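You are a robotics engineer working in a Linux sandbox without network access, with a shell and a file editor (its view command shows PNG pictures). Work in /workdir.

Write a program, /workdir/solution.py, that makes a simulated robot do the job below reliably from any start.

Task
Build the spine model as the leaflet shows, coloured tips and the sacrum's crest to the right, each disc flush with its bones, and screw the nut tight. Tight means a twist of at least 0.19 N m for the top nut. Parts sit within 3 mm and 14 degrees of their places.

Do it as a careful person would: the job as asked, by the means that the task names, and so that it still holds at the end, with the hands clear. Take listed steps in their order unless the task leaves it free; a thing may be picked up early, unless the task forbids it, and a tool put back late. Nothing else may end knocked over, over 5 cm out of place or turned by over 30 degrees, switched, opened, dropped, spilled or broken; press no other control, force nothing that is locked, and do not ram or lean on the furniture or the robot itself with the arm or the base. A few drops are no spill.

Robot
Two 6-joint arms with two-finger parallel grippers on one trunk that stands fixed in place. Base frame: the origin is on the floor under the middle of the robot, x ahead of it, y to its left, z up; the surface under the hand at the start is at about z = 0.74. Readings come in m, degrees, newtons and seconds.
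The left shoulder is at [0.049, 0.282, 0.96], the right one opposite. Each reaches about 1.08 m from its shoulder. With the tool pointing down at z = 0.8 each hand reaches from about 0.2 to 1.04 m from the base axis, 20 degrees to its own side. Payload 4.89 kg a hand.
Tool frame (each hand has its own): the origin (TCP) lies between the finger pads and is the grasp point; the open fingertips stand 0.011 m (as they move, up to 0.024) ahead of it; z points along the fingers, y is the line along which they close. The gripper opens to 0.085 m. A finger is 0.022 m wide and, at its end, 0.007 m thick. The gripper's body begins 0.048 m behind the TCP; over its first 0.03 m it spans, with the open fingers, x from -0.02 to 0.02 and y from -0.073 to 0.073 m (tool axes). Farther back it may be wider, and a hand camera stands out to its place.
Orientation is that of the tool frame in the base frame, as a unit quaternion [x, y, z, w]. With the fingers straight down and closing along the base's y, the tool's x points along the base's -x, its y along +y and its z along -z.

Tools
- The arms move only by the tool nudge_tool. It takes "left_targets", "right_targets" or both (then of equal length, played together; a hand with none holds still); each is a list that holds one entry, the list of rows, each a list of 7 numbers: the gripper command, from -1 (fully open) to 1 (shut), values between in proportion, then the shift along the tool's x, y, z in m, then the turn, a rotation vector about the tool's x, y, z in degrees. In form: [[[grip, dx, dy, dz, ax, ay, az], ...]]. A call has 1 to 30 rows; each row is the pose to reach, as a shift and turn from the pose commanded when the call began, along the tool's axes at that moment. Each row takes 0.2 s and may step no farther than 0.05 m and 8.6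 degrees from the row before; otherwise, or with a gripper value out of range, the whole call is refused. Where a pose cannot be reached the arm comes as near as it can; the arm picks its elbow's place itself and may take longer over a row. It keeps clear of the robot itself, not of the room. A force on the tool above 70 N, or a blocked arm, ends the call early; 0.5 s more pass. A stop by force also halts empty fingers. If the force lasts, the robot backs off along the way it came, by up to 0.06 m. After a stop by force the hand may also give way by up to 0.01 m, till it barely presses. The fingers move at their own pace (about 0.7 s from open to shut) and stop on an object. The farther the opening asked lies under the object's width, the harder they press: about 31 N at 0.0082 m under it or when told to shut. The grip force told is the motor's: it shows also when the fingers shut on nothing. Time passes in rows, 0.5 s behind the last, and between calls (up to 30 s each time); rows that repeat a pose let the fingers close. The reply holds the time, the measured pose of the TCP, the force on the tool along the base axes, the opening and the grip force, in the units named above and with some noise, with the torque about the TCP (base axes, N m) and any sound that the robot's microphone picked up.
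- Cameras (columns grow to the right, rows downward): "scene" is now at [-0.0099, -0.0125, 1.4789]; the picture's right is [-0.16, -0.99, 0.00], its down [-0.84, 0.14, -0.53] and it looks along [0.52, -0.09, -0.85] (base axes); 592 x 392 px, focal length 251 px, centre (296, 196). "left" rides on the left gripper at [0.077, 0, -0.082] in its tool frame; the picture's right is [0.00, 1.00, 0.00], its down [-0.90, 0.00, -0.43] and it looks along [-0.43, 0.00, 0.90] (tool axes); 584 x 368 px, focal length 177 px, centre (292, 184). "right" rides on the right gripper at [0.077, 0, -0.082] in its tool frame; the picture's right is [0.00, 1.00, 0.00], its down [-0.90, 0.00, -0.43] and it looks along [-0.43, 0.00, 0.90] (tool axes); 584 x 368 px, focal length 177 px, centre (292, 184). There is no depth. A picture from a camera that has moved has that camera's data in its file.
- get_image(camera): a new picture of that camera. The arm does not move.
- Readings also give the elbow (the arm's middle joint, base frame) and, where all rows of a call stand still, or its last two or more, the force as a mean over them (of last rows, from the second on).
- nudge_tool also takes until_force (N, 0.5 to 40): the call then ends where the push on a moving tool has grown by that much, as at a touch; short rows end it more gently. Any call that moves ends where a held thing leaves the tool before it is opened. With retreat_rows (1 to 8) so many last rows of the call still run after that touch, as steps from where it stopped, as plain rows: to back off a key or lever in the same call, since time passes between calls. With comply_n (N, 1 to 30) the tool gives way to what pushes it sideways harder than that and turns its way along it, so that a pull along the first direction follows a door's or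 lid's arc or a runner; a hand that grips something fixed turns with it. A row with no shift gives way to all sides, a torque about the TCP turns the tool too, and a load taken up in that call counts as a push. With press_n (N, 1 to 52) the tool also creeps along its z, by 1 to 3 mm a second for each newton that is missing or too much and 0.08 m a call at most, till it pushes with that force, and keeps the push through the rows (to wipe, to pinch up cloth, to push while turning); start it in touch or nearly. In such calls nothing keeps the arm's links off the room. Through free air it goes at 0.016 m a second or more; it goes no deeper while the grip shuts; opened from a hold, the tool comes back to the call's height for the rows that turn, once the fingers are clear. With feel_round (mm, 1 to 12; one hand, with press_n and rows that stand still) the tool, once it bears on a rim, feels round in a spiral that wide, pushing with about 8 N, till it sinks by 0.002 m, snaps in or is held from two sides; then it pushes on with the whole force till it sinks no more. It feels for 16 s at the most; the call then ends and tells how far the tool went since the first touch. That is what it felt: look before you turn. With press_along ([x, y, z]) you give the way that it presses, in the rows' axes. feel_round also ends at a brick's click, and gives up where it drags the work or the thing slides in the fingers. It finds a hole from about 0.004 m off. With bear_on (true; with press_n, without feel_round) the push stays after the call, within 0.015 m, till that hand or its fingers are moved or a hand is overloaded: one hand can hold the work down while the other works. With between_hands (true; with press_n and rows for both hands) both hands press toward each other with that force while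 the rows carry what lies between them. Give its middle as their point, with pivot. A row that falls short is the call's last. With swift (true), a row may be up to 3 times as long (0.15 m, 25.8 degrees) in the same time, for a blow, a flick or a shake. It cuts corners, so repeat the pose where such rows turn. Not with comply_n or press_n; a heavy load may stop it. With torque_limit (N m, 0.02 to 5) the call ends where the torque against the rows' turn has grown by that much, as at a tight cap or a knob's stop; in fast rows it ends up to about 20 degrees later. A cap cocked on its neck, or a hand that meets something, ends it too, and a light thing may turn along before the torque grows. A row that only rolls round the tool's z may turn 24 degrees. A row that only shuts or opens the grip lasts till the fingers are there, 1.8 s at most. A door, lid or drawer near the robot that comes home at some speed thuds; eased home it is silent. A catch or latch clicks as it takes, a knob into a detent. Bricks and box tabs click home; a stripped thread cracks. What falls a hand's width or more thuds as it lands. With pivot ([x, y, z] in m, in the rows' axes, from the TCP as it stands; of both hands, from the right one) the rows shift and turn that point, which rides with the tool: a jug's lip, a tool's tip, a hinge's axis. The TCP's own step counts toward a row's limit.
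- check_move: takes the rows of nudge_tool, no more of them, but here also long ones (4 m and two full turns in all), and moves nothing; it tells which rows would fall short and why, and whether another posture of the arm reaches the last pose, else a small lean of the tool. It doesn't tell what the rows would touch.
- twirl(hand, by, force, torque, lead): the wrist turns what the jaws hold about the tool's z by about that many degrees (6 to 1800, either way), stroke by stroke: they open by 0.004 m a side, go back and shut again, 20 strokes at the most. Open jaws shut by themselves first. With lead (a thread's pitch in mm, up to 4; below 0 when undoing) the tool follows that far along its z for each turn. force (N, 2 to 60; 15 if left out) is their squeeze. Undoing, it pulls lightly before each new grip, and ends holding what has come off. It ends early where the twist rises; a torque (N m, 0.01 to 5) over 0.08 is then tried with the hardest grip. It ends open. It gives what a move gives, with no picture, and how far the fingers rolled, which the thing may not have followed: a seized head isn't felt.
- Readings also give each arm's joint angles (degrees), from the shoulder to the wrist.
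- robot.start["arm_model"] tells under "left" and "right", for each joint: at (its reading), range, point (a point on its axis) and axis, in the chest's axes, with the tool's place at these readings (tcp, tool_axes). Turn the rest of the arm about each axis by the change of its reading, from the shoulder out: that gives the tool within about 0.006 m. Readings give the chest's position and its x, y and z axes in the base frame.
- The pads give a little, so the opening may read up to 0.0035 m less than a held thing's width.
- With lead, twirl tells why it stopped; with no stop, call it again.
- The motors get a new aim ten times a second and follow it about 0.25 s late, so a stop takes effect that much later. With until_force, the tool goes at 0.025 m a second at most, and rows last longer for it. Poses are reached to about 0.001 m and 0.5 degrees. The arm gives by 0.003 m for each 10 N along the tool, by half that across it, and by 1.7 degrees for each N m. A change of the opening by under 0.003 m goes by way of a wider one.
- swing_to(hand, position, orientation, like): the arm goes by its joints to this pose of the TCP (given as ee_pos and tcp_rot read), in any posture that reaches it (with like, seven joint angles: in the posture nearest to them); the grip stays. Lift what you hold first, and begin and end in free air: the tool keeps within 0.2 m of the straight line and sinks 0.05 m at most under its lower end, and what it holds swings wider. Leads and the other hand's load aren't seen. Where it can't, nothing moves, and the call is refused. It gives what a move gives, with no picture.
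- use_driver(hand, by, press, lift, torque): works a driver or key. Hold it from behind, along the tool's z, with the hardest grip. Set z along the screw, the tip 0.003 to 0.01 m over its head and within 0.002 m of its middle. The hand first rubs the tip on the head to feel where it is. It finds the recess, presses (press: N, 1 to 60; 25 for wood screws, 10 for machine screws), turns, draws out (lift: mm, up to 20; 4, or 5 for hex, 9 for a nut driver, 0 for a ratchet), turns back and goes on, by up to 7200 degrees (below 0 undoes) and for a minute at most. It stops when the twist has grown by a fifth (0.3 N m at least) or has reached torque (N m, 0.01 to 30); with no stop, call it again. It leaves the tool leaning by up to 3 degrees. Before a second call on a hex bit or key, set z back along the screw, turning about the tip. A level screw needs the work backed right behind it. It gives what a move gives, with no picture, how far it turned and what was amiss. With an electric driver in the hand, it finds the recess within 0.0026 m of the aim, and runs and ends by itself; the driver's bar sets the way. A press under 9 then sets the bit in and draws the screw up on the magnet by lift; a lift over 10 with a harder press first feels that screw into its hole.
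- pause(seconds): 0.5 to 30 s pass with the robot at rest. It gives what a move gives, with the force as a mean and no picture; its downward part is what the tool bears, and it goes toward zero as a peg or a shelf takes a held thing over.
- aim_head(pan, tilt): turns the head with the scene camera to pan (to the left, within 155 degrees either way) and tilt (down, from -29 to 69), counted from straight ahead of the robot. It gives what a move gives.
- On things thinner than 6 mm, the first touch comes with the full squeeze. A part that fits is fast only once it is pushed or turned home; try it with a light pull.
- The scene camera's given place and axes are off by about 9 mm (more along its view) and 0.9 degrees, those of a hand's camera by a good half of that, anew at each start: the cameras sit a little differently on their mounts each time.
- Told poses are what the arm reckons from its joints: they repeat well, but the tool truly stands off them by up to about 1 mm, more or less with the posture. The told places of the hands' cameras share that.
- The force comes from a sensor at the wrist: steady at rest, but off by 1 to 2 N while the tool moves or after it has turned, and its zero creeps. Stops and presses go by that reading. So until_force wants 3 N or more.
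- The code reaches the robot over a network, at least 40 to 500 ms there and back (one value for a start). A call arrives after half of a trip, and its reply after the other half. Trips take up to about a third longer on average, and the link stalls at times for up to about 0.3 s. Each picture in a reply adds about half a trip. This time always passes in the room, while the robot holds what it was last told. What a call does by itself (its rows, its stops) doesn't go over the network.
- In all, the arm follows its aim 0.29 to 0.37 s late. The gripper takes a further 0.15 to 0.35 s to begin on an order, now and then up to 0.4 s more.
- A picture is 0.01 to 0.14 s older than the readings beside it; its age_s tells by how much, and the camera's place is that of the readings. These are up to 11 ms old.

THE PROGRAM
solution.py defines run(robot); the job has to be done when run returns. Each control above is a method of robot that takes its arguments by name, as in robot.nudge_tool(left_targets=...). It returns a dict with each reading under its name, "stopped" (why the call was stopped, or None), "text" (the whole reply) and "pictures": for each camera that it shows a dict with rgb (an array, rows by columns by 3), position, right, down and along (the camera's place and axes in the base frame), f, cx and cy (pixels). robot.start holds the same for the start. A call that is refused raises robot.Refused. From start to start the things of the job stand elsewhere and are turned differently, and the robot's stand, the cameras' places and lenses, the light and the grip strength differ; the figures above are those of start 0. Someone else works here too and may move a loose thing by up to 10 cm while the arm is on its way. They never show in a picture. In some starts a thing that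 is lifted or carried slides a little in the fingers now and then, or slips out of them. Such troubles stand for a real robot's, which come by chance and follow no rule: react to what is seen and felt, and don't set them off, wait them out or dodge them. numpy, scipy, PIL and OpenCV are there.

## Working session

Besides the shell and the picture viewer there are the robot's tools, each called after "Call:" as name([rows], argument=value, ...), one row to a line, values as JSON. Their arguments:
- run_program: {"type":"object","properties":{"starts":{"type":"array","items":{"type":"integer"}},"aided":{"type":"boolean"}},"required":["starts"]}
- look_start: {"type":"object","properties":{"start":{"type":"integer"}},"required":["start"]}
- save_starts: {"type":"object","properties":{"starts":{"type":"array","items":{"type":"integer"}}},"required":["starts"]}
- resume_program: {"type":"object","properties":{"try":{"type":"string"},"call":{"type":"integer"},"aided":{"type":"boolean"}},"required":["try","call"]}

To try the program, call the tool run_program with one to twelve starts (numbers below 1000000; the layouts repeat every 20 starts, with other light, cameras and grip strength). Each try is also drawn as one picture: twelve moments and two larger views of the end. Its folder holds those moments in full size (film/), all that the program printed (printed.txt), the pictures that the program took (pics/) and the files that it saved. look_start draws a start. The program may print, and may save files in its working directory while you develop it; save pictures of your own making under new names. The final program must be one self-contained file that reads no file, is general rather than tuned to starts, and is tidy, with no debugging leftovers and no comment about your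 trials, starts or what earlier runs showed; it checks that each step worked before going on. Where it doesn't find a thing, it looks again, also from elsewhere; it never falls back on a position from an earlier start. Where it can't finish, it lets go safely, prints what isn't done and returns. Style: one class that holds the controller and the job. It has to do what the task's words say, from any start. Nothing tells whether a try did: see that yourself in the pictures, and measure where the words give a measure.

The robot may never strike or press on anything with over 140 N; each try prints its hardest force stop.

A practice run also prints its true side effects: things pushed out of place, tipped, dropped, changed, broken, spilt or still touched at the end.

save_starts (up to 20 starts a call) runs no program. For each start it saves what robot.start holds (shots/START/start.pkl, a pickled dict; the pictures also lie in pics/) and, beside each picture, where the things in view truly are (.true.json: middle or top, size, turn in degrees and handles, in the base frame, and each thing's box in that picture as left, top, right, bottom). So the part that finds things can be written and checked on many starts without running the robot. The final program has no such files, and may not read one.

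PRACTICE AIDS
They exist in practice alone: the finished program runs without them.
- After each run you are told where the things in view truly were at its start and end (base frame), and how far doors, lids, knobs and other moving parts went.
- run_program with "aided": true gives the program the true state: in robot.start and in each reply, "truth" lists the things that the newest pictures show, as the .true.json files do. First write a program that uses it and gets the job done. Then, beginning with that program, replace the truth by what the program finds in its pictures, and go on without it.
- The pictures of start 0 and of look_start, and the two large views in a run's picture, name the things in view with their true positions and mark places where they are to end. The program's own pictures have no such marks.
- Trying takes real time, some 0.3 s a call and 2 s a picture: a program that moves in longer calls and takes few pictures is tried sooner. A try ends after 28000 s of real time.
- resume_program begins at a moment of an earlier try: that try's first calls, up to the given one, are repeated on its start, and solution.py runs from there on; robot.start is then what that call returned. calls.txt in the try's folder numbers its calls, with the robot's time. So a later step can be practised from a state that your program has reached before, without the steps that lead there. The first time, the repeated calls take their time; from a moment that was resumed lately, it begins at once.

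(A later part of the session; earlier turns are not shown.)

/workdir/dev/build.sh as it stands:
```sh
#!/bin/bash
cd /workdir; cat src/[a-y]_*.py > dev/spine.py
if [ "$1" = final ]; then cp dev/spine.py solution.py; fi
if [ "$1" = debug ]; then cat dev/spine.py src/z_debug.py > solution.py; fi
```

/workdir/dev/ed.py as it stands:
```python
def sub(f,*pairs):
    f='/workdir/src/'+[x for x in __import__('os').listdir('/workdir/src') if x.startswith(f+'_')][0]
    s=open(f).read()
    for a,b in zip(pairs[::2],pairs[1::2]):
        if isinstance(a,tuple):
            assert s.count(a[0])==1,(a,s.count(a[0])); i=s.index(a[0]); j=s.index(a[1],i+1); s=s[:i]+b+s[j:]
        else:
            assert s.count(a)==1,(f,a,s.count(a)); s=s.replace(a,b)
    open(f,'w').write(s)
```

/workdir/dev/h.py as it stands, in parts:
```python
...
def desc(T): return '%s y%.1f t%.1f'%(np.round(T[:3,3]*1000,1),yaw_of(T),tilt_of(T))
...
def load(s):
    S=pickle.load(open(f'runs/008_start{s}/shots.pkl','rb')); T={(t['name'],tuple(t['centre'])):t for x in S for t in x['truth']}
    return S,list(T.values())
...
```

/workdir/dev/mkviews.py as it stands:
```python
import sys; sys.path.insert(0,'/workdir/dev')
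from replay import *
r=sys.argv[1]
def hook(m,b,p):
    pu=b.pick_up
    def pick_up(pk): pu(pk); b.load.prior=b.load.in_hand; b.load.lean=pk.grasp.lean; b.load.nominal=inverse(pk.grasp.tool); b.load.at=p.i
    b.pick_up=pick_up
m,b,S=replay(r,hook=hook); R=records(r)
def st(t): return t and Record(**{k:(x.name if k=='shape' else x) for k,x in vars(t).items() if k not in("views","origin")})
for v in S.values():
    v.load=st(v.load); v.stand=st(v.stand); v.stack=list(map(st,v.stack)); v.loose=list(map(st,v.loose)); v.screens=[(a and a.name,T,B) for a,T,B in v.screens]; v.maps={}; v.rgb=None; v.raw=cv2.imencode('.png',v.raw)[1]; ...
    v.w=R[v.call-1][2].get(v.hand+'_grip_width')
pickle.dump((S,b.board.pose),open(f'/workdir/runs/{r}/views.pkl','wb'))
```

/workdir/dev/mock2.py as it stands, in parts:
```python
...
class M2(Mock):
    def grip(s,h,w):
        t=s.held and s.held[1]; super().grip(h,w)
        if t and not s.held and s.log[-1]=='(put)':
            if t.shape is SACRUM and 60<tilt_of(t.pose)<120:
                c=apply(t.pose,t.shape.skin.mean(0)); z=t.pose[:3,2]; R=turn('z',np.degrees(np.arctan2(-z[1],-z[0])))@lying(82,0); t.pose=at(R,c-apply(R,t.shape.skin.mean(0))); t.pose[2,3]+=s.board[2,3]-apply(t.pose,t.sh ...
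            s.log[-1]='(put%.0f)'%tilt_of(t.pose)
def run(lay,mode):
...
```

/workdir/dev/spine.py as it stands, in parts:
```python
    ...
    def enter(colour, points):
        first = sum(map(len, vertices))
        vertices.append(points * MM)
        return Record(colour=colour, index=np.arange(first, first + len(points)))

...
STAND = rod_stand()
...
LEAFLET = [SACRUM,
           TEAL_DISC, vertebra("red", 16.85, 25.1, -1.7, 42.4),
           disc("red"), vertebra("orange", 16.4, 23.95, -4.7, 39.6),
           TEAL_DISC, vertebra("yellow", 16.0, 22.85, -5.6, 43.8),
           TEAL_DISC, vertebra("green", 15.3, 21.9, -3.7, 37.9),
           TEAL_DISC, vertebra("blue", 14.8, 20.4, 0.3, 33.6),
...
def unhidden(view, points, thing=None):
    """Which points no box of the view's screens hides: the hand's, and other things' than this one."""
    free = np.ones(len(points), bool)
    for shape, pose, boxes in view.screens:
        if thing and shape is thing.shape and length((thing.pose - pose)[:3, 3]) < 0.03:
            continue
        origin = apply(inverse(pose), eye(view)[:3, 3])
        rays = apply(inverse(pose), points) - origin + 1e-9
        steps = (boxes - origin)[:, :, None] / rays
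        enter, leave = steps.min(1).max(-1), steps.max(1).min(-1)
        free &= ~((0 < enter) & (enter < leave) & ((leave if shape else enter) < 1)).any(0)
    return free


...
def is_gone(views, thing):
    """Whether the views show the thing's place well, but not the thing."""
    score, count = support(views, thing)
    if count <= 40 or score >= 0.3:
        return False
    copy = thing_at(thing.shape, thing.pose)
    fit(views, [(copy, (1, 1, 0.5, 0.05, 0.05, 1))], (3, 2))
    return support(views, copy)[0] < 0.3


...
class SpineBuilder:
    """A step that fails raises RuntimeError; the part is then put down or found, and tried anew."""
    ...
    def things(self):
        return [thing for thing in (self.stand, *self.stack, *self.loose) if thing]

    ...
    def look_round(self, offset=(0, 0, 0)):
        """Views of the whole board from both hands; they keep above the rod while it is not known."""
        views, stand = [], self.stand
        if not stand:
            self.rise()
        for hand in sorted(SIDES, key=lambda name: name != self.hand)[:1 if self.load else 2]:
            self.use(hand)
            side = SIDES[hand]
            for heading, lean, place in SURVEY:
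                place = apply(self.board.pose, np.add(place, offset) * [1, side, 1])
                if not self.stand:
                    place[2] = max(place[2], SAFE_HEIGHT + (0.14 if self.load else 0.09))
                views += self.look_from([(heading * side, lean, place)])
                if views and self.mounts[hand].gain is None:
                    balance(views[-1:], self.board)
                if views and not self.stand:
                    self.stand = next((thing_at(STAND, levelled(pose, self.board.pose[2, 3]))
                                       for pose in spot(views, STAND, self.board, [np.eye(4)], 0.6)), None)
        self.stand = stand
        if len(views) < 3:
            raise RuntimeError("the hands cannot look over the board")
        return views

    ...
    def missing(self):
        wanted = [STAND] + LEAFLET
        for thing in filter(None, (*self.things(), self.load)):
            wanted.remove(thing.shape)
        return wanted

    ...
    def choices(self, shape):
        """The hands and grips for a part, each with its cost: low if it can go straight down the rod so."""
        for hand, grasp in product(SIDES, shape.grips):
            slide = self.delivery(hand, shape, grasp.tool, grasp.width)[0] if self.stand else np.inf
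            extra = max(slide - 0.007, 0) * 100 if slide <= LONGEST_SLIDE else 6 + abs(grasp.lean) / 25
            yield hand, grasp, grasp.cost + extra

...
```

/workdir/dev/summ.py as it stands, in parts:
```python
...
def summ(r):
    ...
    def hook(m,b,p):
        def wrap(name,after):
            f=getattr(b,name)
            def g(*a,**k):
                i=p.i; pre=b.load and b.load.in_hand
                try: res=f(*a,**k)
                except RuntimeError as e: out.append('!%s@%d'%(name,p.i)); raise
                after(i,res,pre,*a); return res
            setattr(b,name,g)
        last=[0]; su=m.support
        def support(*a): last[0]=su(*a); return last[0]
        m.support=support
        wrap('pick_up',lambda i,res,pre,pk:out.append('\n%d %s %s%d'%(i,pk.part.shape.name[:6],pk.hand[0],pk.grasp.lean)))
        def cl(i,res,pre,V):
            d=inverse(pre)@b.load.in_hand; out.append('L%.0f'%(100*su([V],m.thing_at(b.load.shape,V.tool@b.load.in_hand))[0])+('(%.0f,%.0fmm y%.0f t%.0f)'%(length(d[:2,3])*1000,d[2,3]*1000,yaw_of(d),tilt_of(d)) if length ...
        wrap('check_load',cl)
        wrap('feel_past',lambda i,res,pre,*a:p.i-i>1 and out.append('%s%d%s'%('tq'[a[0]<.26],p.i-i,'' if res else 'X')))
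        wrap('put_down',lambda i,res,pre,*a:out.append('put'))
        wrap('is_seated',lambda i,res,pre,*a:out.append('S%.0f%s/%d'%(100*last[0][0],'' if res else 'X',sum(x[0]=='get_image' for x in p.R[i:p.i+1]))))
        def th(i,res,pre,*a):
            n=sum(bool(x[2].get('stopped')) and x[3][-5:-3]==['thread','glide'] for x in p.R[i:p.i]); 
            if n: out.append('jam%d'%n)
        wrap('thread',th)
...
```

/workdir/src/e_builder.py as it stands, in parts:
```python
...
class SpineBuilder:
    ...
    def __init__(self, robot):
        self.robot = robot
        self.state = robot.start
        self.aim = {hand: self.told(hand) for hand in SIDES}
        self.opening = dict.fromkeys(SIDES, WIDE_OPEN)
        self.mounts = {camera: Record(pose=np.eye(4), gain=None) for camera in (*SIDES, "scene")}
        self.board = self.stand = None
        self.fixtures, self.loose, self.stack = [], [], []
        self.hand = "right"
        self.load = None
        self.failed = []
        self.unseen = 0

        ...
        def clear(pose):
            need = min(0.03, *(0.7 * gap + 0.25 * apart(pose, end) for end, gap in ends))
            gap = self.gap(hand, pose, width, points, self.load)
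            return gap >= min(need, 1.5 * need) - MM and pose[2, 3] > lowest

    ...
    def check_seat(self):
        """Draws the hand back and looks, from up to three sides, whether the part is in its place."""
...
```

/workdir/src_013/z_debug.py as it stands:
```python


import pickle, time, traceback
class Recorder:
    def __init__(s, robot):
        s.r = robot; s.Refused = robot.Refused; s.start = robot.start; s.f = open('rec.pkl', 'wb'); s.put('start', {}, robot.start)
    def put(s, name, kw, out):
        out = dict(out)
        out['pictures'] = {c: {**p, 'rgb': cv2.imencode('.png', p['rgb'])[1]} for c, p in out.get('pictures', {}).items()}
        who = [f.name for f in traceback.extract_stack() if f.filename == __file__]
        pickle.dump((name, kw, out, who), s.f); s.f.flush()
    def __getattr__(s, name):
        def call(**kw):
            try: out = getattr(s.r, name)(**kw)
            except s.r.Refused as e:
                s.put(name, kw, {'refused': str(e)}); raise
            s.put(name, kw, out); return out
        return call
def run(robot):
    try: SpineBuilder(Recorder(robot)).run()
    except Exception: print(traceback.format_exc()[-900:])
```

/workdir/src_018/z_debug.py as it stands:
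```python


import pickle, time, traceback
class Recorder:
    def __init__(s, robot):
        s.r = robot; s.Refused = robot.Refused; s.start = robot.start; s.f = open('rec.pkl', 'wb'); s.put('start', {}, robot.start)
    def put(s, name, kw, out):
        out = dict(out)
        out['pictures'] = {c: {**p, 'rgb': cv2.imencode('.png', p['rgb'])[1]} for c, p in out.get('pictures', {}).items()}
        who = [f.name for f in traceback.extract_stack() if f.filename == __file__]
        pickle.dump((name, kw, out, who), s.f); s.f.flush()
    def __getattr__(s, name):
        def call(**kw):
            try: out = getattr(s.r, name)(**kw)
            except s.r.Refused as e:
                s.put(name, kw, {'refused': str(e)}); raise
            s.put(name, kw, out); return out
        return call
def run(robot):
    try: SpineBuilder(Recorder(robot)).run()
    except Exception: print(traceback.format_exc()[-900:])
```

View /tmp/m.png

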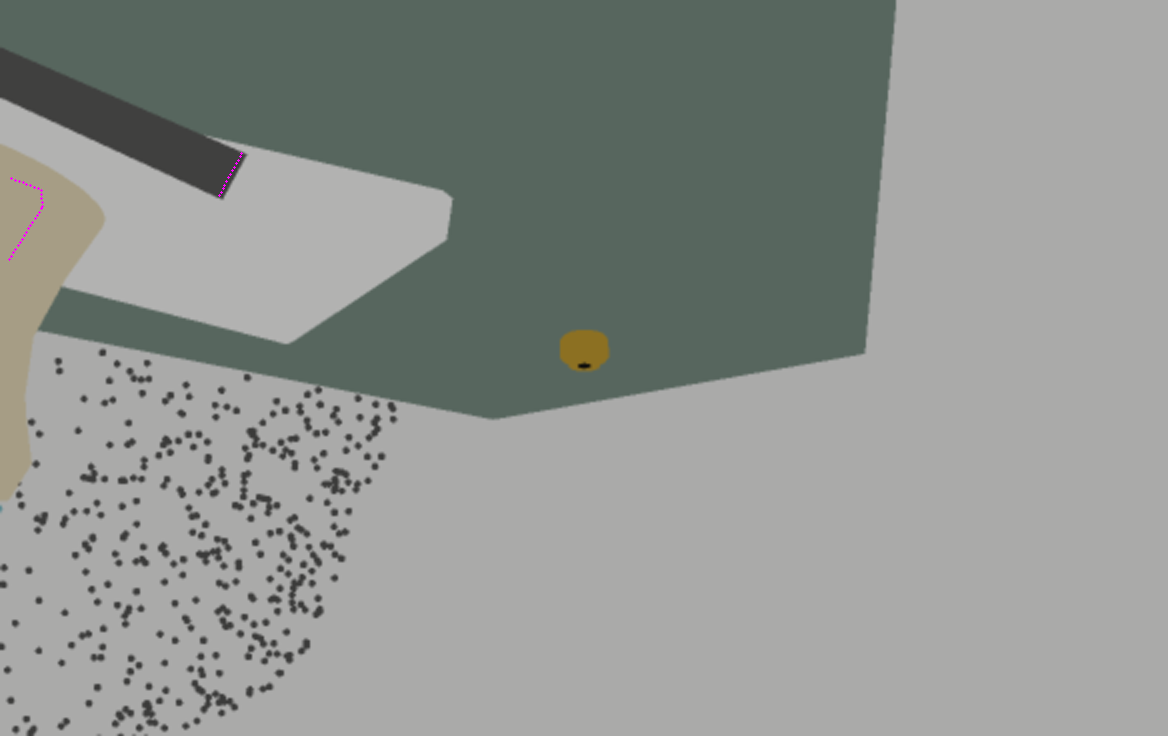

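```bash
cd /workdir/dev && cat > e5.py <<'E'
from ed import sub
sub('e','return [thing for thing in (self.stand, *self.stack, *self.loose) if thing]','return ([self.stand, *self.stack] if self.stand else []) + self.loose',
('        wanted = [STAND] + LEAFLET','            wanted.remove'),'''        wanted = [STAND] + LEAFLET[len(self.stack):]
        for thing in filter(None, (self.stand, self.load, *self.loose)):
''',
'if views and not self.stand:','if views and not self.stand and not self.stack:')
sub('d','if count <= 40 or score >= 0.3:','if count < (150 if thing.shape is STAND else 40) or score >= 0.3:')
sub('c','free &= ~((0 < enter) & (enter < leave)','free &= ~((enter.clip(0) < leave)')
E
python e5.py && ./build.sh debug; cat > d1.py <<'E'
from mock2 import *
pu=SpineBuilder.pick_up
def p(s,pk):
    print('pick',desc(pk.part.pose),pk.hand,pk.grasp.lean,pk.grasp.width,'%.1f'%pk.cost)
    if len(s.robot.log)>3: raise LookupError
    pu(s,pk)
SpineBuilder.pick_up=p
rp=SpineBuilder.resting_place
def r(s):
    o=rp(s); print('rest',o.cost,o is s.load.origin,[(h,g.lean,g.width,round(c,1)) for h,g,c in s.choices(s.load.shape) if c<12]); return o
SpineBuilder.resting_place=r
run(1,'drop')
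E
export OMP_NUM_THREADS=1; python d1.py
```

```text
--- 1
pick [760.4 104.2 748.8] y134.9 t0.0 right 48 0.007 2.4
Trying again: the sacrum has left the fingers.
pick [721.2 212.4 770.6] y-26.1 t75.7 left 32 0.06 25.3
rest 19.2 False [('left', 48, 0.048, 0.0), ('left', 25, 0.048, 7.0), ('left', 0, 0.048, 6.0), ('left', -25, 0.048, 7.0), ('left', 48, 0.048, 7.9), ('left', 25, 0.048, 7.0), ('left', 0, 0.048, 6.0), ('left', -25, 0.048, 7.0), ('left', 48, 0.007, 9.9), ('left', 25, 0.007, 9.0), ('left', 0, 0.007, 8.0), ('right', 48, 0.048, 0.0), ('right', 25, 0.048, 7.0), ('right', 0, 0.048, 6.0), ('right', -25, 0.048, 7.0), ('right', 48, 0.048, 7.9), ('right', 25, 0.048, 7.0), ('right', 0, 0.048, 6.0), ('right', -25, 0.048, 7.0), ('right', 48, 0.007, 2), ('right', 25, 0.007, 9.0), ('right', 0, 0.007, 8.0)]
pick [486.4 208.7 764.6] y-32.4 t81.8 left 32 0.06 25.3
rest 19.2 False [('left', 48, 0.048, 0.0), ('left', 25, 0.048, 7.0), ('left', 0, 0.048, 6.0), ('left', -25, 0.048, 7.0), ('left', 48, 0.048, 7.9), ('left', 25, 0.048, 7.0), ('left', 0, 0.048, 6.0), ('left', -25, 0.048, 7.0), ('left', 48, 0.007, 9.9), ('left', 25, 0.007, 9.0), ('left', 0, 0.007, 8.0), ('right', 48, 0.048, 0.0), ('right', 25, 0.048, 7.0), ('right', 0, 0.048, 6.0), ('right', -25, 0.048, 7.0), ('right', 48, 0.048, 7.9), ('right', 25, 0.048, 7.0), ('right', 0, 0.048, 6.0), ('right', -25, 0.048, 7.0), ('right', 48, 0.007, 2), ('right', 25, 0.007, 9.0), ('right', 0, 0.007, 8.0)]
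pick [488.3 211.2 764.5] y-33.2 t82.0 left 32 0.06 25.3
rest 19.2 False [('left', 48, 0.048, 0.0), ('left', 25, 0.048, 7.0), ('left', 0, 0.048, 6.0), ('left', -25, 0.048, 7.0), ('left', 48, 0.048, 7.9), ('left', 25, 0.048, 7.0), ('left', 0, 0.048, 6.0), ('left', -25, 0.048, 7.0), ('left', 48, 0.007, 9.9), ('left', 25, 0.007, 9.0), ('left', 0, 0.007, 8.0), ('right', 48, 0.048, 0.0), ('right', 25, 0.048, 7.0), ('right', 0, 0.048, 6.0), ('right', -25, 0.048, 7.0), ('right', 48, 0.048, 7.9), ('right', 25, 0.048, 7.0), ('right', 0, 0.048, 6.0), ('right', -25, 0.048, 7.0), ('right', 48, 0.007, 2), ('right', 25, 0.007, 9.0), ('right', 0, 0.007, 8.0)]
pick [488.3 211.2 764.5] y-32.8 t81.8 left 32 0.06 25.3
Not done, as . Still to fit: sacrum, teal disc, red vertebra, red disc, orange vertebra, teal disc, yellow vertebra, teal disc, green vertebra, teal disc, blue vertebra, top nut.
<drop 75> (put82) (put82) (put82) | sim 255 cpu 36 pics 40 calls 121
```

```bash
cd /workdir/dev && cat > e6.py <<'E'
from ed import sub
sub('e','''            self.check_seat()
        self.failed.pop()
''','''            self.check_seat()
            self.failed.clear()
''')
E
python e6.py && sed -i 's/self\.failed/self.tried/' ../src/e_builder.py && ./build.sh debug; sed -i 's/if t.shape is SACRUM and 60<tilt_of(t.pose)<120:/if t.shape is SACRUM and 60<tilt_of(t.pose)<120 and t.pose[2,0]>0:/' mock2.py; export OMP_NUM_THREADS=1; (timeout 480 python mock2.py drop 7 3 > /tmp/a.txt & timeout 480 python mock2.py drop 1 4 > /tmp/b.txt; wait); grep -v "has left" /tmp/a.txt /tmp/b.txt -h
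```

```text
--- 7
The spine model is built and its nut is tight.
<drop 75> (put82) Rsac:48/1 <drop 90> Ltea:48/1 Rred:51/1 Rred:48/0 Lora:38/1 Ltea:48/5 <drop 173> (put90) Ryel:51/1 Ltea:48/1 Lgre:48/1 (put133) Ltea:0/12 Rblu:25/1 <drop 180> (put88) (put3) Ltop:0/3 | sim 1458 cpu 95 pics 177 calls 633
--- 3
Trying again: the top nut lies differently from what was planned for.
The spine model is built and its nut is tight.
<drop 180> (put180) (put82) Rsac:48/1 <drop 90> Ltea:48/1 Rred:51/1 Rred:48/0 <drop 90> Rora:51/1 Ltea:48/5 Ryel:48/1 Rtea:48/1 Lgre:0/6 (put46) Ltea:48/1 <drop 173> (put89) Rblu:51/1 <drop 180> (put179) (put86) (put2) Ltop:0/4 | sim 1515 cpu 121 pics 190 calls 676
--- 1
Trying again: the sacrum lies differently from what was planned for.
Trying again: the sacrum cannot be made out between the fingers.
Trying again: the teal disc is not seen on its seat.
Not done, as the teal disc is nowhere to be seen. Still to fit: teal disc, blue vertebra, top nut.
<drop 75> (put74) (put82) (put82) (put82) (put82) (put82) (put82) (put82) (put82) Rsac:48/1 <drop 90> Ltea:48/1 <drop 173> (put90) Rred:38/1 Rred:48/0 <drop 173> (put90) Rora:51/1 Rtea:48/5 <drop 173> (put89) Ryel:38/1 Ltea:0/27 Lgre:48/1 Ltea:48/11 | sim 1820 cpu 128 pics 257 calls 840
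--- 4
The spine model is built and its nut is tight.
<drop 75> (put75) (put82) Rsac:48/1 Rtea:48/1 Rred:51/1 Rred:48/0 Lora:48/1 Ltea:48/5 Ryel:51/1 Rtea:0/27 <drop 90> (put90) Lgre:38/1 Ltea:25/2 Lblu:48/1 (put0) <drop 90> (put2) Ltop:0/4 | sim 1329 cpu 102 pics 162 calls 583
```

Call:
run_program(starts=[1,4,5,8,10,11,13,17,18,19], aided=true)

```text
start 1: the program ran to its end; ended at 1380 s after 750 calls; force stops 0; side effects: none; picture: runs/019_start1/film.png
truly, at the start (base frame, m): model sacrum middle [0.755, 0.11, 0.779], turned 135.0 degrees; spinal disc middle [0.495, 0.085, 0.754], turned 1.0 degrees; red-tipped vertebra middle [0.526, -0.351, 0.764], turned 1.0 degrees; spinal disc middle [0.665, -0.21, 0.754], turned -100.0 degrees; orange-tipped vertebra middle [0.764, -0.057, 0.764], turned 2.0 degrees; spinal disc middle [0.597, -0.214, 0.754], turned -179.0 degrees; yellow-tipped vertebra middle [0.75, -0.308, 0.764], turned -90.0 degrees; spinal disc middle [0.621, 0.062, 0.754], turned -74.0 degrees; green-tipped vertebra middle [0.633, 0.203, 0.764], turned 150.0 degrees; spinal disc middle [0.82, 0.218, 0.75], turned -142.0 degrees; blue-tipped vertebra middle [0.638, -0.363, 0.764], turned -167.0 degrees; top nut middle [0.743, -0.191, 0.756], turned -154.0 degrees; rod stand middle [0.615, -0.075, 0.884], turned -90.0 degrees; spine kit board middle [0.635, -0.075, 0.75], turned -90.0 degrees; kneading disc middle [0.52, -0.475, 0.751], turned -90.0 degrees; kneading disc middle [0.638, -0.475, 0.751], turned -90.0 degrees
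truly, at the end (base frame, m): model sacrum middle [0.613, -0.072, 0.797], turned -90.0 degrees; spinal disc middle [0.613, -0.063, 0.832], turned 90.0 degrees; red-tipped vertebra middle [0.613, -0.085, 0.852], turned -90.0 degrees; spinal disc middle [0.613, -0.063, 0.867], turned -89.0 degrees; orange-tipped vertebra middle [0.613, -0.082, 0.888], turned -90.0 degrees; spinal disc middle [0.613, -0.063, 0.939], turned 90.0 degrees; yellow-tipped vertebra middle [0.613, -0.08, 0.924], turned -90.0 degrees; spinal disc middle [0.613, -0.063, 0.903], turned -90.0 degrees; green-tipped vertebra middle [0.613, -0.083, 0.96], turned -91.0 degrees; spinal disc middle [0.613, -0.062, 0.975], turned 89.0 degrees; blue-tipped vertebra middle [0.613, -0.086, 0.996], turned -90.0 degrees; top nut middle [0.613, -0.063, 1.014], turned 176.0 degrees; massage knob middle [0.491, -0.69, 0.753], turned 90.0 degrees; massage knob middle [0.491, -0.63, 0.753], turned 90.0 degrees; massage knob middle [0.491, -0.57, 0.753], turned 90.0 degrees; machine housing middle [0.611, -0.66, 0.765], turned -90.0 degrees
Trying again: the teal disc does not go on the rod.
Trying again: the teal disc has left the fingers.
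The spine model is built and its nut is tight.

start 4: the program ran to its end; ended at 996 s after 558 calls; force stops 0; side effects: none; picture: runs/019_start4/film.png
truly, at the start (base frame, m): model sacrum middle [0.685, 0.073, 0.779], turned -166.0 degrees; spinal disc middle [0.391, 0.133, 0.754], turned -151.0 degrees; red-tipped vertebra middle [0.399, -0.235, 0.764], turned -64.0 degrees; spinal disc middle [0.555, -0.194, 0.754], turned 128.0 degrees; orange-tipped vertebra middle [0.612, 0.288, 0.764], turned -10.0 degrees; spinal disc middle [0.465, -0.11, 0.754], turned -80.0 degrees; yellow-tipped vertebra middle [0.668, -0.26, 0.764], turned 154.0 degrees; spinal disc middle [0.533, 0.15, 0.754], turned -64.0 degrees; green-tipped vertebra middle [0.417, 0.281, 0.764], turned -176.0 degrees; spinal disc middle [0.709, 0.26, 0.752], turned 178.0 degrees; blue-tipped vertebra middle [0.383, -0.054, 0.764], turned -89.0 degrees; top nut middle [0.609, -0.02, 0.756], turned -133.0 degrees; rod stand middle [0.515, 0.025, 0.884], turned -90.0 degrees; kneading disc middle [0.538, -0.375, 0.751], turned -90.0 degrees; idler gear middle [0.645, -0.36, 0.75], turned -90.0 degrees; spine kit board middle [0.535, 0.025, 0.75], turned -90.0 degrees
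truly, at the end (base frame, m): model sacrum middle [0.515, 0.029, 0.797], turned -90.0 degrees; spinal disc middle [0.515, 0.037, 0.939], turned -92.0 degrees; red-tipped vertebra middle [0.515, 0.015, 0.852], turned -90.0 degrees; orange-tipped vertebra middle [0.515, 0.019, 0.888], turned -90.0 degrees; yellow-tipped vertebra middle [0.515, 0.02, 0.924], turned -90.0 degrees; green-tipped vertebra middle [0.515, 0.017, 0.96], turned -90.0 degrees; spinal disc middle [0.515, 0.037, 0.975], turned 90.0 degrees; blue-tipped vertebra middle [0.515, 0.014, 0.996], turned -90.0 degrees; top nut middle [0.515, 0.037, 1.014], turned -30.0 degrees; massage knob middle [0.391, -0.59, 0.753], turned 90.0 degrees; machine housing middle [0.511, -0.56, 0.765], turned -90.0 degrees; massage knob middle [0.391, -0.53, 0.753], turned 90.0 degrees
The spine model is built and its nut is tight.

start 5: the program ran to its end; ended at 1078 s after 613 calls; force stops 0; side effects: none; picture: runs/019_start5/film.png
truly, at the start (base frame, m): model sacrum middle [0.612, 0.048, 0.779], turned -88.0 degrees; spinal disc middle [0.309, -0.031, 0.752], turned 56.0 degrees; red-tipped vertebra middle [0.33, -0.143, 0.764], turned -180.0 degrees; spinal disc middle [0.515, -0.21, 0.754], turned -100.0 degrees; orange-tipped vertebra middle [0.496, 0.162, 0.764], turned 174.0 degrees; spinal disc middle [0.438, -0.202, 0.754], turned 49.0 degrees; yellow-tipped vertebra middle [0.615, -0.204, 0.764], turned 100.0 degrees; spinal disc middle [0.465, 0.05, 0.754], turned -60.0 degrees; green-tipped vertebra middle [0.37, 0.16, 0.764], turned -90.0 degrees; spinal disc middle [0.632, 0.111, 0.754], turned 84.0 degrees; blue-tipped vertebra middle [0.573, -0.337, 0.764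], turned 44.0 degrees; top nut middle [0.653, -0.119, 0.756], turned 145.0 degrees; idler gear middle [0.595, -0.46, 0.75], turned -90.0 degrees; drive gear middle [0.6, -0.55, 0.761], turned -90.0 degrees; kneading disc middle [0.488, -0.475, 0.751], turned -90.0 degrees; spine leaflet middle [0.823, -0.117, 0.873], turned -85.0 degrees
truly, at the end (base frame, m): model sacrum middle [0.465, -0.071, 0.797], turned -90.0 degrees; spinal disc middle [0.465, -0.062, 0.832], turned -91.0 degrees; red-tipped vertebra middle [0.465, -0.084, 0.852], turned -90.0 degrees; spinal disc middle [0.465, -0.063, 0.868], turned 90.0 degrees; orange-tipped vertebra middle [0.466, -0.081, 0.888], turned -90.0 degrees; spinal disc middle [0.465, -0.062, 0.904], turned 92.0 degrees; yellow-tipped vertebra middle [0.465, -0.08, 0.924], turned -90.0 degrees; spinal disc middle [0.465, -0.062, 0.939], turned -90.0 degrees; green-tipped vertebra middle [0.465, -0.082, 0.96], turned -90.0 degrees; spinal disc middle [0.465, -0.062, 0.975], turned -87.0 degrees; blue-tipped vertebra middle [0.465, -0.086, 0.996], turned -91.0 degrees; top nut middle [0.465, -0.062, 1.014], turned -152.0 degrees; machine housing middle [0.461, -0.66, 0.765], turned -90.0 degrees; massage knob middle [0.341, -0.69, 0.753], turned 90.0 degrees; massage knob middle [0.341, -0.63, 0.753], turned 90.0 degrees; drive gear middle [0.6, -0.73, 0.761], turned -90.0 degrees
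Trying again: the teal disc has left the fingers.
The spine model is built and its nut is tight.

start 8: the program ran to its end; ended at 1064 s after 556 calls; force stops 0; side effects: none; picture: runs/019_start8/film.png
truly, at the start (base frame, m): model sacrum middle [0.585, 0.157, 0.779], turned -90.0 degrees; spinal disc middle [0.338, 0.125, 0.754], turned -76.0 degrees; red-tipped vertebra middle [0.358, -0.219, 0.764], turned -143.0 degrees; spinal disc middle [0.49, -0.109, 0.754], turned 129.0 degrees; orange-tipped vertebra middle [0.517, 0.327, 0.762], turned -87.0 degrees; spinal disc middle [0.415, -0.11, 0.754], turned -80.0 degrees; yellow-tipped vertebra middle [0.632, -0.238, 0.764], turned 179.0 degrees; spinal disc middle [0.446, 0.173, 0.754], turned 59.0 degrees; green-tipped vertebra middle [0.353, 0.242, 0.764], turned 78.0 degrees; spinal disc middle [0.625, 0.307, 0.754], turned 70.0 degrees; blue-tipped vertebra middle [0.517, -0.195, 0.764], turned 169.0 degrees; top nut middle [0.647, -0.086, 0.756], turned 109.0 degrees; idler gear middle [0.595, -0.36, 0.75], turned -90.0 degrees; drive gear middle [0.6, -0.45, 0.761], turned -90.0 degrees; kneading disc middle [0.488, -0.375, 0.751], turned -90.0 degrees; spine leaflet middle [0.789, 0.05, 0.873], turned -93.0 degrees
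truly, at the end (base frame, m): model sacrum middle [0.466, 0.029, 0.797], turned -90.0 degrees; red-tipped vertebra middle [0.465, 0.015, 0.852], turned -90.0 degrees; orange-tipped vertebra middle [0.465, 0.018, 0.888], turned -90.0 degrees; spinal disc middle [0.465, 0.037, 0.939], turned -92.0 degrees; yellow-tipped vertebra middle [0.465, 0.019, 0.924], turned -90.0 degrees; spinal disc middle [0.465, 0.037, 0.903], turned 87.0 degrees; green-tipped vertebra middle [0.465, 0.017, 0.96], turned -92.0 degrees; spinal disc middle [0.465, 0.037, 0.975], turned -92.0 degrees; blue-tipped vertebra middle [0.465, 0.013, 0.996], turned -91.0 degrees; top nut middle [0.465, 0.037, 1.014], turned -124.0 degrees; machine housing middle [0.461, -0.56, 0.765], turned -90.0 degrees; massage knob middle [0.341, -0.59, 0.753], turned 90.0 degrees; drive gear middle [0.6, -0.63, 0.761], turned -90.0 degrees
The spine model is built and its nut is tight.

start 10: the program ran to its end; ended at 1426 s after 608 calls; force stops 0; side effects: none; picture: runs/019_start10/film.png
truly, at the start (base frame, m): model sacrum middle [0.547, -0.037, 0.779], turned 66.0 degrees; spinal disc middle [0.277, -0.022, 0.754], turned -56.0 degrees; red-tipped vertebra middle [0.329, -0.389, 0.764], turned -19.0 degrees; spinal disc middle [0.45, -0.282, 0.754], turned 170.0 degrees; orange-tipped vertebra middle [0.435, 0.111, 0.764], turned -90.0 degrees; spinal disc middle [0.365, -0.26, 0.754], turned -80.0 degrees; yellow-tipped vertebra middle [0.55, -0.358, 0.764], turned -90.0 degrees; spinal disc middle [0.383, 0.014, 0.754], turned 133.0 degrees; green-tipped vertebra middle [0.282, 0.091, 0.764], turned -123.0 degrees; spinal disc middle [0.534, 0.177, 0.753], turned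 136.0 degrees; blue-tipped vertebra middle [0.44, -0.364, 0.764], turned -90.0 degrees; top nut middle [0.56, -0.237, 0.756], turned 147.0 degrees; idler gear middle [0.545, -0.51, 0.75], turned -90.0 degrees; drive gear middle [0.55, -0.6, 0.761], turned -90.0 degrees; kneading disc middle [0.438, -0.525, 0.751], turned -90.0 degrees; machine leaflet middle [0.719, -0.71, 0.873], turned -90.0 degrees
truly, at the end (base frame, m): model sacrum middle [0.415, -0.122, 0.797], turned -91.0 degrees; spinal disc middle [0.415, -0.113, 0.832], turned 89.0 degrees; red-tipped vertebra middle [0.414, -0.135, 0.852], turned -91.0 degrees; spinal disc middle [0.415, -0.113, 0.868], turned -89.0 degrees; orange-tipped vertebra middle [0.415, -0.132, 0.888], turned -91.0 degrees; spinal disc middle [0.415, -0.113, 0.904], turned -87.0 degrees; yellow-tipped vertebra middle [0.415, -0.131, 0.924], turned -91.0 degrees; green-tipped vertebra middle [0.414, -0.133, 0.96], turned -91.0 degrees; spinal disc middle [0.415, -0.113, 0.975], turned 89.0 degrees; blue-tipped vertebra middle [0.415, -0.137, 0.996], turned -91.0 degrees; top nut middle [0.415, -0.113, 1.014], turned -155.0 degrees; machine housing middle [0.411, -0.71, 0.765], turned -90.0 degrees; gear motor middle [0.54, -0.69, 0.76], turned -90.0 degrees; drive gear middle [0.55, -0.78, 0.761], turned -90.0 degrees; machine leaflet middle [0.719, -0.71, 0.873], turned -90.0 degrees; massage knob middle [0.291, -0.74, 0.753], turned 90.0 degrees
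The spine model is built and its nut is tight.

start 11: the program ran to its end; ended at 1407 s after 723 calls; force stops 0; side effects: none; picture: runs/019_start11/film.png
truly, at the start (base frame, m): model sacrum middle [0.603, 0.133, 0.779], turned 39.0 degrees; spinal disc middle [0.37, 0.15, 0.754], turned -120.0 degrees; red-tipped vertebra middle [0.375, -0.212, 0.764], turned -90.0 degrees; spinal disc middle [0.515, -0.11, 0.754], turned -100.0 degrees; orange-tipped vertebra middle [0.404, 0.281, 0.764], turned -117.0 degrees; spinal disc middle [0.393, -0.129, 0.754], turned 59.0 degrees; yellow-tipped vertebra middle [0.605, -0.258, 0.764], turned -144.0 degrees; spinal disc middle [0.48, 0.137, 0.754], turned -98.0 degrees; green-tipped vertebra middle [0.316, 0.045, 0.766], turned -59.0 degrees; spinal disc middle [0.547, 0.254, 0.754], turned 96.0 degrees; blue-tipped vertebra middle [0.482, -0.202, 0.764], turned 165.0 degrees; top nut middle [0.596, -0.081, 0.756], turned 125.0 degrees; idler gear middle [0.595, -0.36, 0.75], turned -90.0 degrees; kneading disc middle [0.488, -0.375, 0.751], turned -90.0 degrees; drive gear middle [0.6, -0.45, 0.761], turned -90.0 degrees; spine leaflet middle [0.829, -0.008, 0.873], turned -96.0 degrees
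truly, at the end (base frame, m): model sacrum middle [0.465, 0.027, 0.797], turned -90.0 degrees; spinal disc middle [0.465, 0.036, 0.939], turned -89.0 degrees; red-tipped vertebra middle [0.465, 0.014, 0.852], turned -90.0 degrees; orange-tipped vertebra middle [0.466, 0.017, 0.888], turned -87.0 degrees; yellow-tipped vertebra middle [0.465, 0.018, 0.924], turned -90.0 degrees; spinal disc middle [0.465, 0.036, 0.975], turned -89.0 degrees; green-tipped vertebra middle [0.465, 0.016, 0.96], turned -90.0 degrees; blue-tipped vertebra middle [0.465, 0.012, 0.996], turned -90.0 degrees; top nut middle [0.465, 0.036, 1.014], turned 90.0 degrees; machine housing middle [0.461, -0.56, 0.765], turned -90.0 degrees; massage knob middle [0.341, -0.59, 0.753], turned 90.0 degrees; drive gear middle [0.6, -0.63, 0.761], turned -90.0 degrees
Trying again: the sacrum cannot be made out between the fingers.
Trying again: the red disc has left the fingers.
The spine model is built and its nut is tight.

start 13: the program ran to its end; ended at 916 s after 718 calls; force stops 0; side effects: none; picture: runs/019_start13/film.png
truly, at the start (base frame, m): model sacrum middle [0.588, 0.035, 0.779], turned 82.0 degrees; spinal disc middle [0.394, 0.047, 0.754], turned -66.0 degrees; red-tipped vertebra middle [0.379, -0.348, 0.764], turned -87.0 degrees; spinal disc middle [0.51, -0.252, 0.754], turned -124.0 degrees; orange-tipped vertebra middle [0.485, 0.161, 0.764], turned -90.0 degrees; spinal disc middle [0.418, -0.225, 0.754], turned -44.0 degrees; yellow-tipped vertebra middle [0.585, -0.355, 0.764], turned -87.0 degrees; spinal disc middle [0.484, 0.073, 0.754], turned -90.0 degrees; green-tipped vertebra middle [0.367, 0.207, 0.764], turned 147.0 degrees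; spinal disc middle [0.583, 0.139, 0.754], turned -7.0 degrees; blue-tipped vertebra middle [0.327, -0.18, 0.764], turned -169.0 degrees; top nut middle [0.579, -0.109, 0.756], turned 3.0 degrees; idler gear middle [0.595, -0.46, 0.75], turned -90.0 degrees; drive gear middle [0.6, -0.55, 0.761], turned -90.0 degrees; kneading disc middle [0.488, -0.475, 0.751], turned -90.0 degrees; gear motor middle [0.59, -0.64, 0.76], turned -90.0 degrees
truly, at the end (base frame, m): model sacrum middle [0.573, -0.029, 0.779], turned 79.0 degrees; spinal disc middle [0.394, 0.047, 0.754], turned -66.0 degrees; red-tipped vertebra middle [0.379, -0.348, 0.764], turned -87.0 degrees; spinal disc middle [0.51, -0.252, 0.754], turned -124.0 degrees; orange-tipped vertebra middle [0.485, 0.161, 0.764], turned -90.0 degrees; spinal disc middle [0.418, -0.225, 0.754], turned -44.0 degrees; yellow-tipped vertebra middle [0.585, -0.355, 0.764], turned -87.0 degrees; spinal disc middle [0.484, 0.073, 0.754], turned -90.0 degrees; green-tipped vertebra middle [0.367, 0.207, 0.764], turned 147.0 degrees; spinal disc middle [0.583, 0.139, 0.754], turned -7.0 degrees; blue-tipped vertebra middle [0.327, -0.18, 0.764], turned -169.0 degrees; top nut middle [0.579, -0.109, 0.756], turned 3.0 degrees; machine housing middle [0.461, -0.66, 0.765], turned -90.0 degrees; massage knob middle [0.341, -0.69, 0.753], turned 90.0 degrees; massage knob middle [0.341, -0.63, 0.753], turned 90.0 degrees; drive gear middle [0.6, -0.73, 0.761], turned -90.0 degrees
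Trying again: the sacrum is no longer where it was.
Trying again: the green vertebra is no longer where it was.
Trying again: the green vertebra is no longer where it was.
Trying again: the green vertebra is no longer where it was.
Trying again: the green vertebra is no longer where it was.
Trying again: the green vertebra is no longer where it was.
Trying again: the green vertebra is no longer where it was.
Trying again: the green vertebra is no longer where it was.
Trying again: the green vertebra is no longer where it was.
Trying again: the green vertebra is no longer where it was.
Trying again: the green vertebra is no longer where it was.
Trying again: the green vertebra is no longer where it was.
Not done, as the sacrum could not be fitted. Still to fit: sacrum, teal disc, red vertebra, red disc, orange vertebra, teal disc, yellow vertebra, teal disc, green vertebra, teal disc, blue vertebra, top nut.

start 17: the program ran to its end; ended at 1136 s after 611 calls; force stops 0; side effects: none; picture: runs/019_start17/film.png
truly, at the start (base frame, m): model sacrum middle [0.662, 0.125, 0.779], turned 144.0 degrees; spinal disc middle [0.373, 0.047, 0.754], turned -149.0 degrees; red-tipped vertebra middle [0.388, -0.231, 0.764], turned -30.0 degrees; spinal disc middle [0.565, -0.11, 0.754], turned -100.0 degrees; orange-tipped vertebra middle [0.535, 0.328, 0.762], turned -121.0 degrees; spinal disc middle [0.465, -0.11, 0.754], turned -80.0 degrees; yellow-tipped vertebra middle [0.656, -0.19, 0.764], turned -179.0 degrees; spinal disc middle [0.515, 0.15, 0.754], turned -60.0 degrees; green-tipped vertebra middle [0.381, 0.198, 0.764], turned 107.0 degrees; spinal disc middle [0.665, 0.278, 0.754], turned 10.0 degrees; blue-tipped vertebra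 middle [0.522, -0.25, 0.764], turned -161.0 degrees; top nut middle [0.688, -0.072, 0.756], turned 149.0 degrees; rod stand middle [0.515, 0.025, 0.884], turned -90.0 degrees; spine kit board middle [0.535, 0.025, 0.75], turned -90.0 degrees; kneading disc middle [0.538, -0.375, 0.751], turned -90.0 degrees; idler gear middle [0.645, -0.36, 0.75], turned -90.0 degrees
truly, at the end (base frame, m): model sacrum middle [0.514, 0.029, 0.797], turned -90.0 degrees; spinal disc middle [0.515, 0.037, 0.904], turned -90.0 degrees; red-tipped vertebra middle [0.514, 0.015, 0.852], turned -91.0 degrees; orange-tipped vertebra middle [0.514, 0.018, 0.888], turned -91.0 degrees; spinal disc middle [0.515, 0.037, 0.975], turned -88.0 degrees; yellow-tipped vertebra middle [0.515, 0.019, 0.924], turned -90.0 degrees; spinal disc middle [0.515, 0.038, 0.939], turned 90.0 degrees; green-tipped vertebra middle [0.515, 0.018, 0.96], turned -90.0 degrees; blue-tipped vertebra middle [0.515, 0.014, 0.996], turned -91.0 degrees; top nut middle [0.515, 0.037, 1.014], turned 12.0 degrees; massage knob middle [0.391, -0.59, 0.753], turned 90.0 degrees; machine housing middle [0.511, -0.56, 0.765], turned -90.0 degrees; massage knob middle [0.391, -0.53, 0.753], turned 90.0 degrees
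Trying again: the stand is not where it was.
The spine model is built and its nut is tight.

start 18: the program ran to its end; ended at 1107 s after 591 calls; force stops 0; side effects: none; picture: runs/019_start18/film.png
truly, at the start (base frame, m): model sacrum middle [0.71, -0.004, 0.779], turned 107.0 degrees; spinal disc middle [0.43, 0.087, 0.754], turned -129.0 degrees; red-tipped vertebra middle [0.431, -0.064, 0.764], turned -11.0 degrees; spinal disc middle [0.646, -0.193, 0.754], turned -125.0 degrees; orange-tipped vertebra middle [0.59, 0.188, 0.764], turned -35.0 degrees; spinal disc middle [0.491, -0.21, 0.754], turned -155.0 degrees; yellow-tipped vertebra middle [0.766, -0.364, 0.764], turned -28.0 degrees; spinal disc middle [0.556, 0.069, 0.754], turned 164.0 degrees; green-tipped vertebra middle [0.447, 0.188, 0.764], turned -156.0 degrees; spinal disc middle [0.742, 0.199, 0.754], turned 89.0 degrees; blue-tipped vertebra middle [0.56, -0.35, 0.764], turned -55.0 degrees; top nut middle [0.711, -0.136, 0.756], turned 23.0 degrees; rod stand middle [0.565, -0.075, 0.884], turned -90.0 degrees; spine kit board middle [0.585, -0.075, 0.75], turned -90.0 degrees; kneading disc middle [0.47, -0.475, 0.751], turned -90.0 degrees; kneading disc middle [0.588, -0.475, 0.751], turned -90.0 degrees
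truly, at the end (base frame, m): model sacrum middle [0.565, -0.072, 0.797], turned -90.0 degrees; spinal disc middle [0.565, -0.063, 0.939], turned -90.0 degrees; red-tipped vertebra middle [0.565, -0.085, 0.852], turned -90.0 degrees; spinal disc middle [0.565, -0.063, 0.868], turned -90.0 degrees; orange-tipped vertebra middle [0.565, -0.082, 0.888], turned -90.0 degrees; spinal disc middle [0.565, -0.063, 0.832], turned -91.0 degrees; yellow-tipped vertebra middle [0.565, -0.081, 0.924], turned -90.0 degrees; green-tipped vertebra middle [0.565, -0.083, 0.96], turned -91.0 degrees; spinal disc middle [0.565, -0.063, 0.975], turned 90.0 degrees; blue-tipped vertebra middle [0.565, -0.087, 0.996], turned -91.0 degrees; top nut middle [0.565, -0.063, 1.014], turned -141.0 degrees; massage knob middle [0.441, -0.69, 0.753], turned 90.0 degrees; massage knob middle [0.441, -0.63, 0.753], turned 90.0 degrees; machine housing middle [0.561, -0.66, 0.765], turned -90.0 degrees; massage knob middle [0.441, -0.57, 0.753], turned 90.0 degrees
The spine model is built and its nut is tight.

start 19: the program ran to its end; ended at 1731 s after 884 calls; force stops 0; side effects: none; picture: runs/019_start19/film.png
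truly, at the start (base frame, m): model sacrum middle [0.65, 0.072, 0.779], turned 133.0 degrees; spinal disc middle [0.398, 0.145, 0.754], turned -25.0 degrees; red-tipped vertebra middle [0.422, -0.26, 0.764], turned 175.0 degrees; spinal disc middle [0.539, -0.118, 0.754], turned 48.0 degrees; orange-tipped vertebra middle [0.535, 0.261, 0.764], turned -90.0 degrees; spinal disc middle [0.45, -0.141, 0.754], turned 29.0 degrees; yellow-tipped vertebra middle [0.662, -0.271, 0.764], turned 16.0 degrees; spinal disc middle [0.515, 0.15, 0.754], turned -60.0 degrees; green-tipped vertebra middle [0.42, 0.26, 0.764], turned -90.0 degrees; spinal disc middle [0.666, 0.241, 0.754], turned -37.0 degrees; blue-tipped vertebra middle [0.54, -0.214, 0.764], turned -90.0 degrees; top nut middle [0.634, -0.015, 0.756], turned 135.0 degrees; kneading disc middle [0.538, -0.375, 0.751], turned -90.0 degrees; kneading disc middle [0.42, -0.375, 0.751], turned -90.0 degrees; idler gear middle [0.645, -0.36, 0.75], turned -90.0 degrees; spine leaflet middle [0.864, 0.129, 0.873], turned -99.0 degrees
truly, at the end (base frame, m): model sacrum middle [0.515, 0.028, 0.797], turned -90.0 degrees; red-tipped vertebra middle [0.515, 0.015, 0.852], turned -90.0 degrees; orange-tipped vertebra middle [0.514, 0.018, 0.888], turned -90.0 degrees; spinal disc middle [0.514, 0.036, 0.975], turned 90.0 degrees; yellow-tipped vertebra middle [0.514, 0.018, 0.924], turned -90.0 degrees; spinal disc middle [0.515, 0.036, 0.939], turned 90.0 degrees; green-tipped vertebra middle [0.515, 0.017, 0.96], turned -90.0 degrees; blue-tipped vertebra middle [0.514, 0.013, 0.996], turned -92.0 degrees; top nut middle [0.515, 0.036, 1.014], turned 93.0 degrees; massage knob middle [0.391, -0.59, 0.753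], turned 90.0 degrees; machine housing middle [0.511, -0.56, 0.765], turned -90.0 degrees; massage knob middle [0.391, -0.53, 0.753], turned 90.0 degrees
Trying again: the sacrum has left the fingers.
Trying again: the sacrum lies differently from what was planned for.
Trying again: the top nut is no longer where it was.
Trying again: the top nut has left the fingers.
The spine model is built and its nut is tight.
```

```bash
cd /workdir/dev && sed -i "s/wrap('is_seated',lambda i,res,pre,\*a:out.append('S%.0f%s\/%d'%(100\*last\[0\]\[0\],'' if res else 'X',/wrap('check_seat',lambda i,res,pre,*a:out.append('S%.0f%s\/%d'%(100*last[0][0],'',/" summ.py && export OMP_NUM_THREADS=1; (python summ.py 019_start{1,4,5,8,10} > /tmp/a.txt & python summ.py 019_start{11,17,18,19} > /tmp/b.txt; wait); cat /tmp/a.txt /tmp/b.txt
```

```text
019_start1 
58 sacrum r48 L62 L55 t3 q7 S59/1 | 108 teal d r48 L80 L74 q5 S90/1 | 151 red ve r51 L78 L65 S70/1 | 189 red di r48 L78 L84 q5 S87/1 | 231 orange r-20 L78 put | 255 orange l48 L79(2,-0mm y1 t0) L78 q2 S79/1 | 297 teal d l48 L68 L69 S87/1 | 335 yellow r51 L73(3,-1mm y-2 t0) L76 S73/1 | 374 teal d r48 L67 L72 S87/1 | 412 green  l48 L77 L78 S82/1 | 452 teal d l-25 L87 L81 q20X L90 q20X L88 q20X !thread@567 !put_down@572 | 624 teal d l48 L68 L61 S82/1 | 662 blue v r0 L77 L70 S77/1 | 701 top nu r0 L83 L93 S81/1 []
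019_start4 
58 sacrum l48 L75 L74 S77/1 | 97 teal d l48 L83 L72 S89/1 | 138 red ve l48 L74 L76 S84/1 | 177 red di r48 L83 L81 q4 S83/1 | 223 orange l48 L78 L76 S78/1 | 263 teal d l48 L74 L76 S86/1 | 301 yellow r51 L74 L74 S75/1 | 343 teal d r0 L78 L80 S70/1 | 379 green  l48 L80 L73 S86/1 | 417 teal d l-25 L92 L84 S72/1 | 453 blue v l48 L79 L77 S83/1 | 490 top nu l-25 L79 put | 514 top nu l0 L83 L87 S91/1 []
019_start5 
58 sacrum l48 L73 L70 S72/1 | 97 teal d l48 L64 L58 S75/1 | 136 red ve r51 L78 L77 S53/1 | 179 red di r48 L79 L80 S74/1 | 218 orange r48 L81 L79 q18 S74/1 | 272 teal d r48 L63 L76 q2 S74/1 | 310 yellow r48 L81 L76 S74/1 | 347 teal d r48 L72 L67(0,-1mm y-3 t0) S74/1 | 383 green  l48 L78 L74 S65/1 | 421 teal d l25 L67 !thread@438 | 490 teal d r48 L82 L71 S75/1 | 527 blue v r48 L78 L78 q2 S78/1 | 567 top nu r0 L85 L93 S75/1 [(438, 'thud')]
019_start8 
58 sacrum l48 L67 L65 S68/1 | 97 teal d l48 L76 L76 q3 S68/1 | 137 red ve r0 L75 put | 162 red ve r51 L74 L66 S56/1 | 201 red di r48 L77 L75 S65/1 | 241 orange l51 L69 L68 S67/1 | 280 teal d l48 L69 L75 S69/1 | 316 yellow r-38 L68 L50 q2 S71/1 | 356 teal d r48 L61 L68 q3 S72/1 | 395 green  l48 L81 L75(1,-2mm y7 t1) S73/1 | 435 teal d l48 L74 L72 S69/1 | 472 blue v r25 L81 L64 S78/1 | 511 top nu r0 L82(2,-1mm y-0 t0) L84 S82/1 []
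019_start10 
58 sacrum r48 L64 L60 S68/1 | 99 teal d r48 L70 L63 S75/1 | 141 red ve r51 L64 L63 S57/1 | 178 red di r48 L76 L77(1,-1mm y-4 t0) S75/1 | 214 orange r48 L75 L73 S61/1 | 250 teal d r48 L69 L68 q5 S70/1 | 290 yellow r25 L68 L68 S65/1 | 326 teal d r48 L68 L58 S70/1 | 362 green  r48 L72(2,-3mm y-0 t4) L71 q10 S74/1 | 407 teal d r-25 L80 L82 q20X L84 t3 q20X L83(2,0mm y0 t0) t3 S68/1 | 513 blue v r25 L66 L66 S77/1 | 549 top nu r0 L84 L88 t4 S88/1 []
019_start11 
58 sacrum l48 !check_load@74 | 126 sacrum l48 L59 L56 q4 S55/1 | 169 teal d l48 L74 L70 S81/1 | 207 red ve l48 L69 L76 S78/1 | 244 red di l48 L80 !thread@263 | 316 red di r48 L69 L76 S71/1 | 354 orange l51 L79 L68 q20X L62 q14 S77/1 | 439 teal d l48 L78 L69 S69/1 | 477 yellow r51 L64 L71 q2 S71/1 | 517 teal d r0 L67 L73 S69/1 | 553 green  r0 L67 L75 S62/1 | 590 teal d l0 L76 L71 S65/1 | 629 blue v r25 L72 L69 S72/1 | 668 top nu r0 L76 L80 t9 S88/1 [(263, 'thud')]
019_start17 
58 sacrum l48 L74 L64 q11 S65/1 | 107 teal d l48 L73 L67 q13 S87/1 | 158 red ve l48 L74 L77 S83/1 | 197 red di l48 L72 L85 S78/1 | 235 orange l38 L68 L61 S70/1 | 271 teal d l48 L70 L60 q5 S86/1 | 315 yellow r-38 L72 !thread@342 put | 374 yellow l48 L79 L75 S79/1 | 414 teal d l48 L67 L62 S81/1 | 452 green  l25 L77 L77 S81/1 | 489 teal d l48 L66 L77 S83/1 | 527 blue v r0 L73 L68 S82/1 | 566 top nu r0 L83 L92 S58/1 []
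019_start18 
58 sacrum l0 L73 put | 81 sacrum r48 L78 L72 S85/1 | 123 teal d r48 L67 L75 S87/1 | 160 red ve l48 L85 L74 S70/1 | 203 red di r48 L82 L75 S75/1 | 242 orange l48 L83 L74 S70/1 | 281 teal d l48 L71 L67 S80/1 | 319 yellow r25 L84 L78 S63/1 | 359 teal d l48 L80 L76 S75/1 | 403 green  l48 L77 L75 S76/1 | 440 teal d l0 L89 L90 S72/1 | 476 blue v r25 L84 L82 S76/1 | 514 top nu r25 L72 put | 537 top nu l0 L88 L92 t4 S83/1 []
019_start19 
58 sacrum l48 L74 !thread@75 !pick_up@236 | 238 sacrum r48 L64 L70 t5 q18 jam3 S55/1 !pick_up@312 | 364 teal d l48 L80 L67 q2 S86/1 | 404 red ve r-38 L65 L65 q2 S85/1 | 446 red di r48 L87 L87 S79/1 | 483 orange l48 L80 L81 q3 S73/1 | 523 teal d l48 L65 L69 S88/1 | 561 yellow l48 L68 L80 S74/1 | 599 teal d l48 L75 L61 q11 S81/1 | 647 green  l48 L82 L80(1,0mm y-3 t4) S81/1 | 685 teal d l48 L70 L73 S82/1 | 723 blue v r0 L67 L67 q2 S83/1 | 763 top nu r25 L76 !put_down@785 | 837 top nu l0 L86 L93 S93/1 [(75, 'thud'), (783, 'thud')]
```

```bash
cd /workdir/dev && export OMP_NUM_THREADS=1; (for s in 13 11 1; do python mkviews.py 019_start$s; done & for s in 19 17 5; do python mkviews.py 019_start$s; done; wait)
```

```text
(no output)
```

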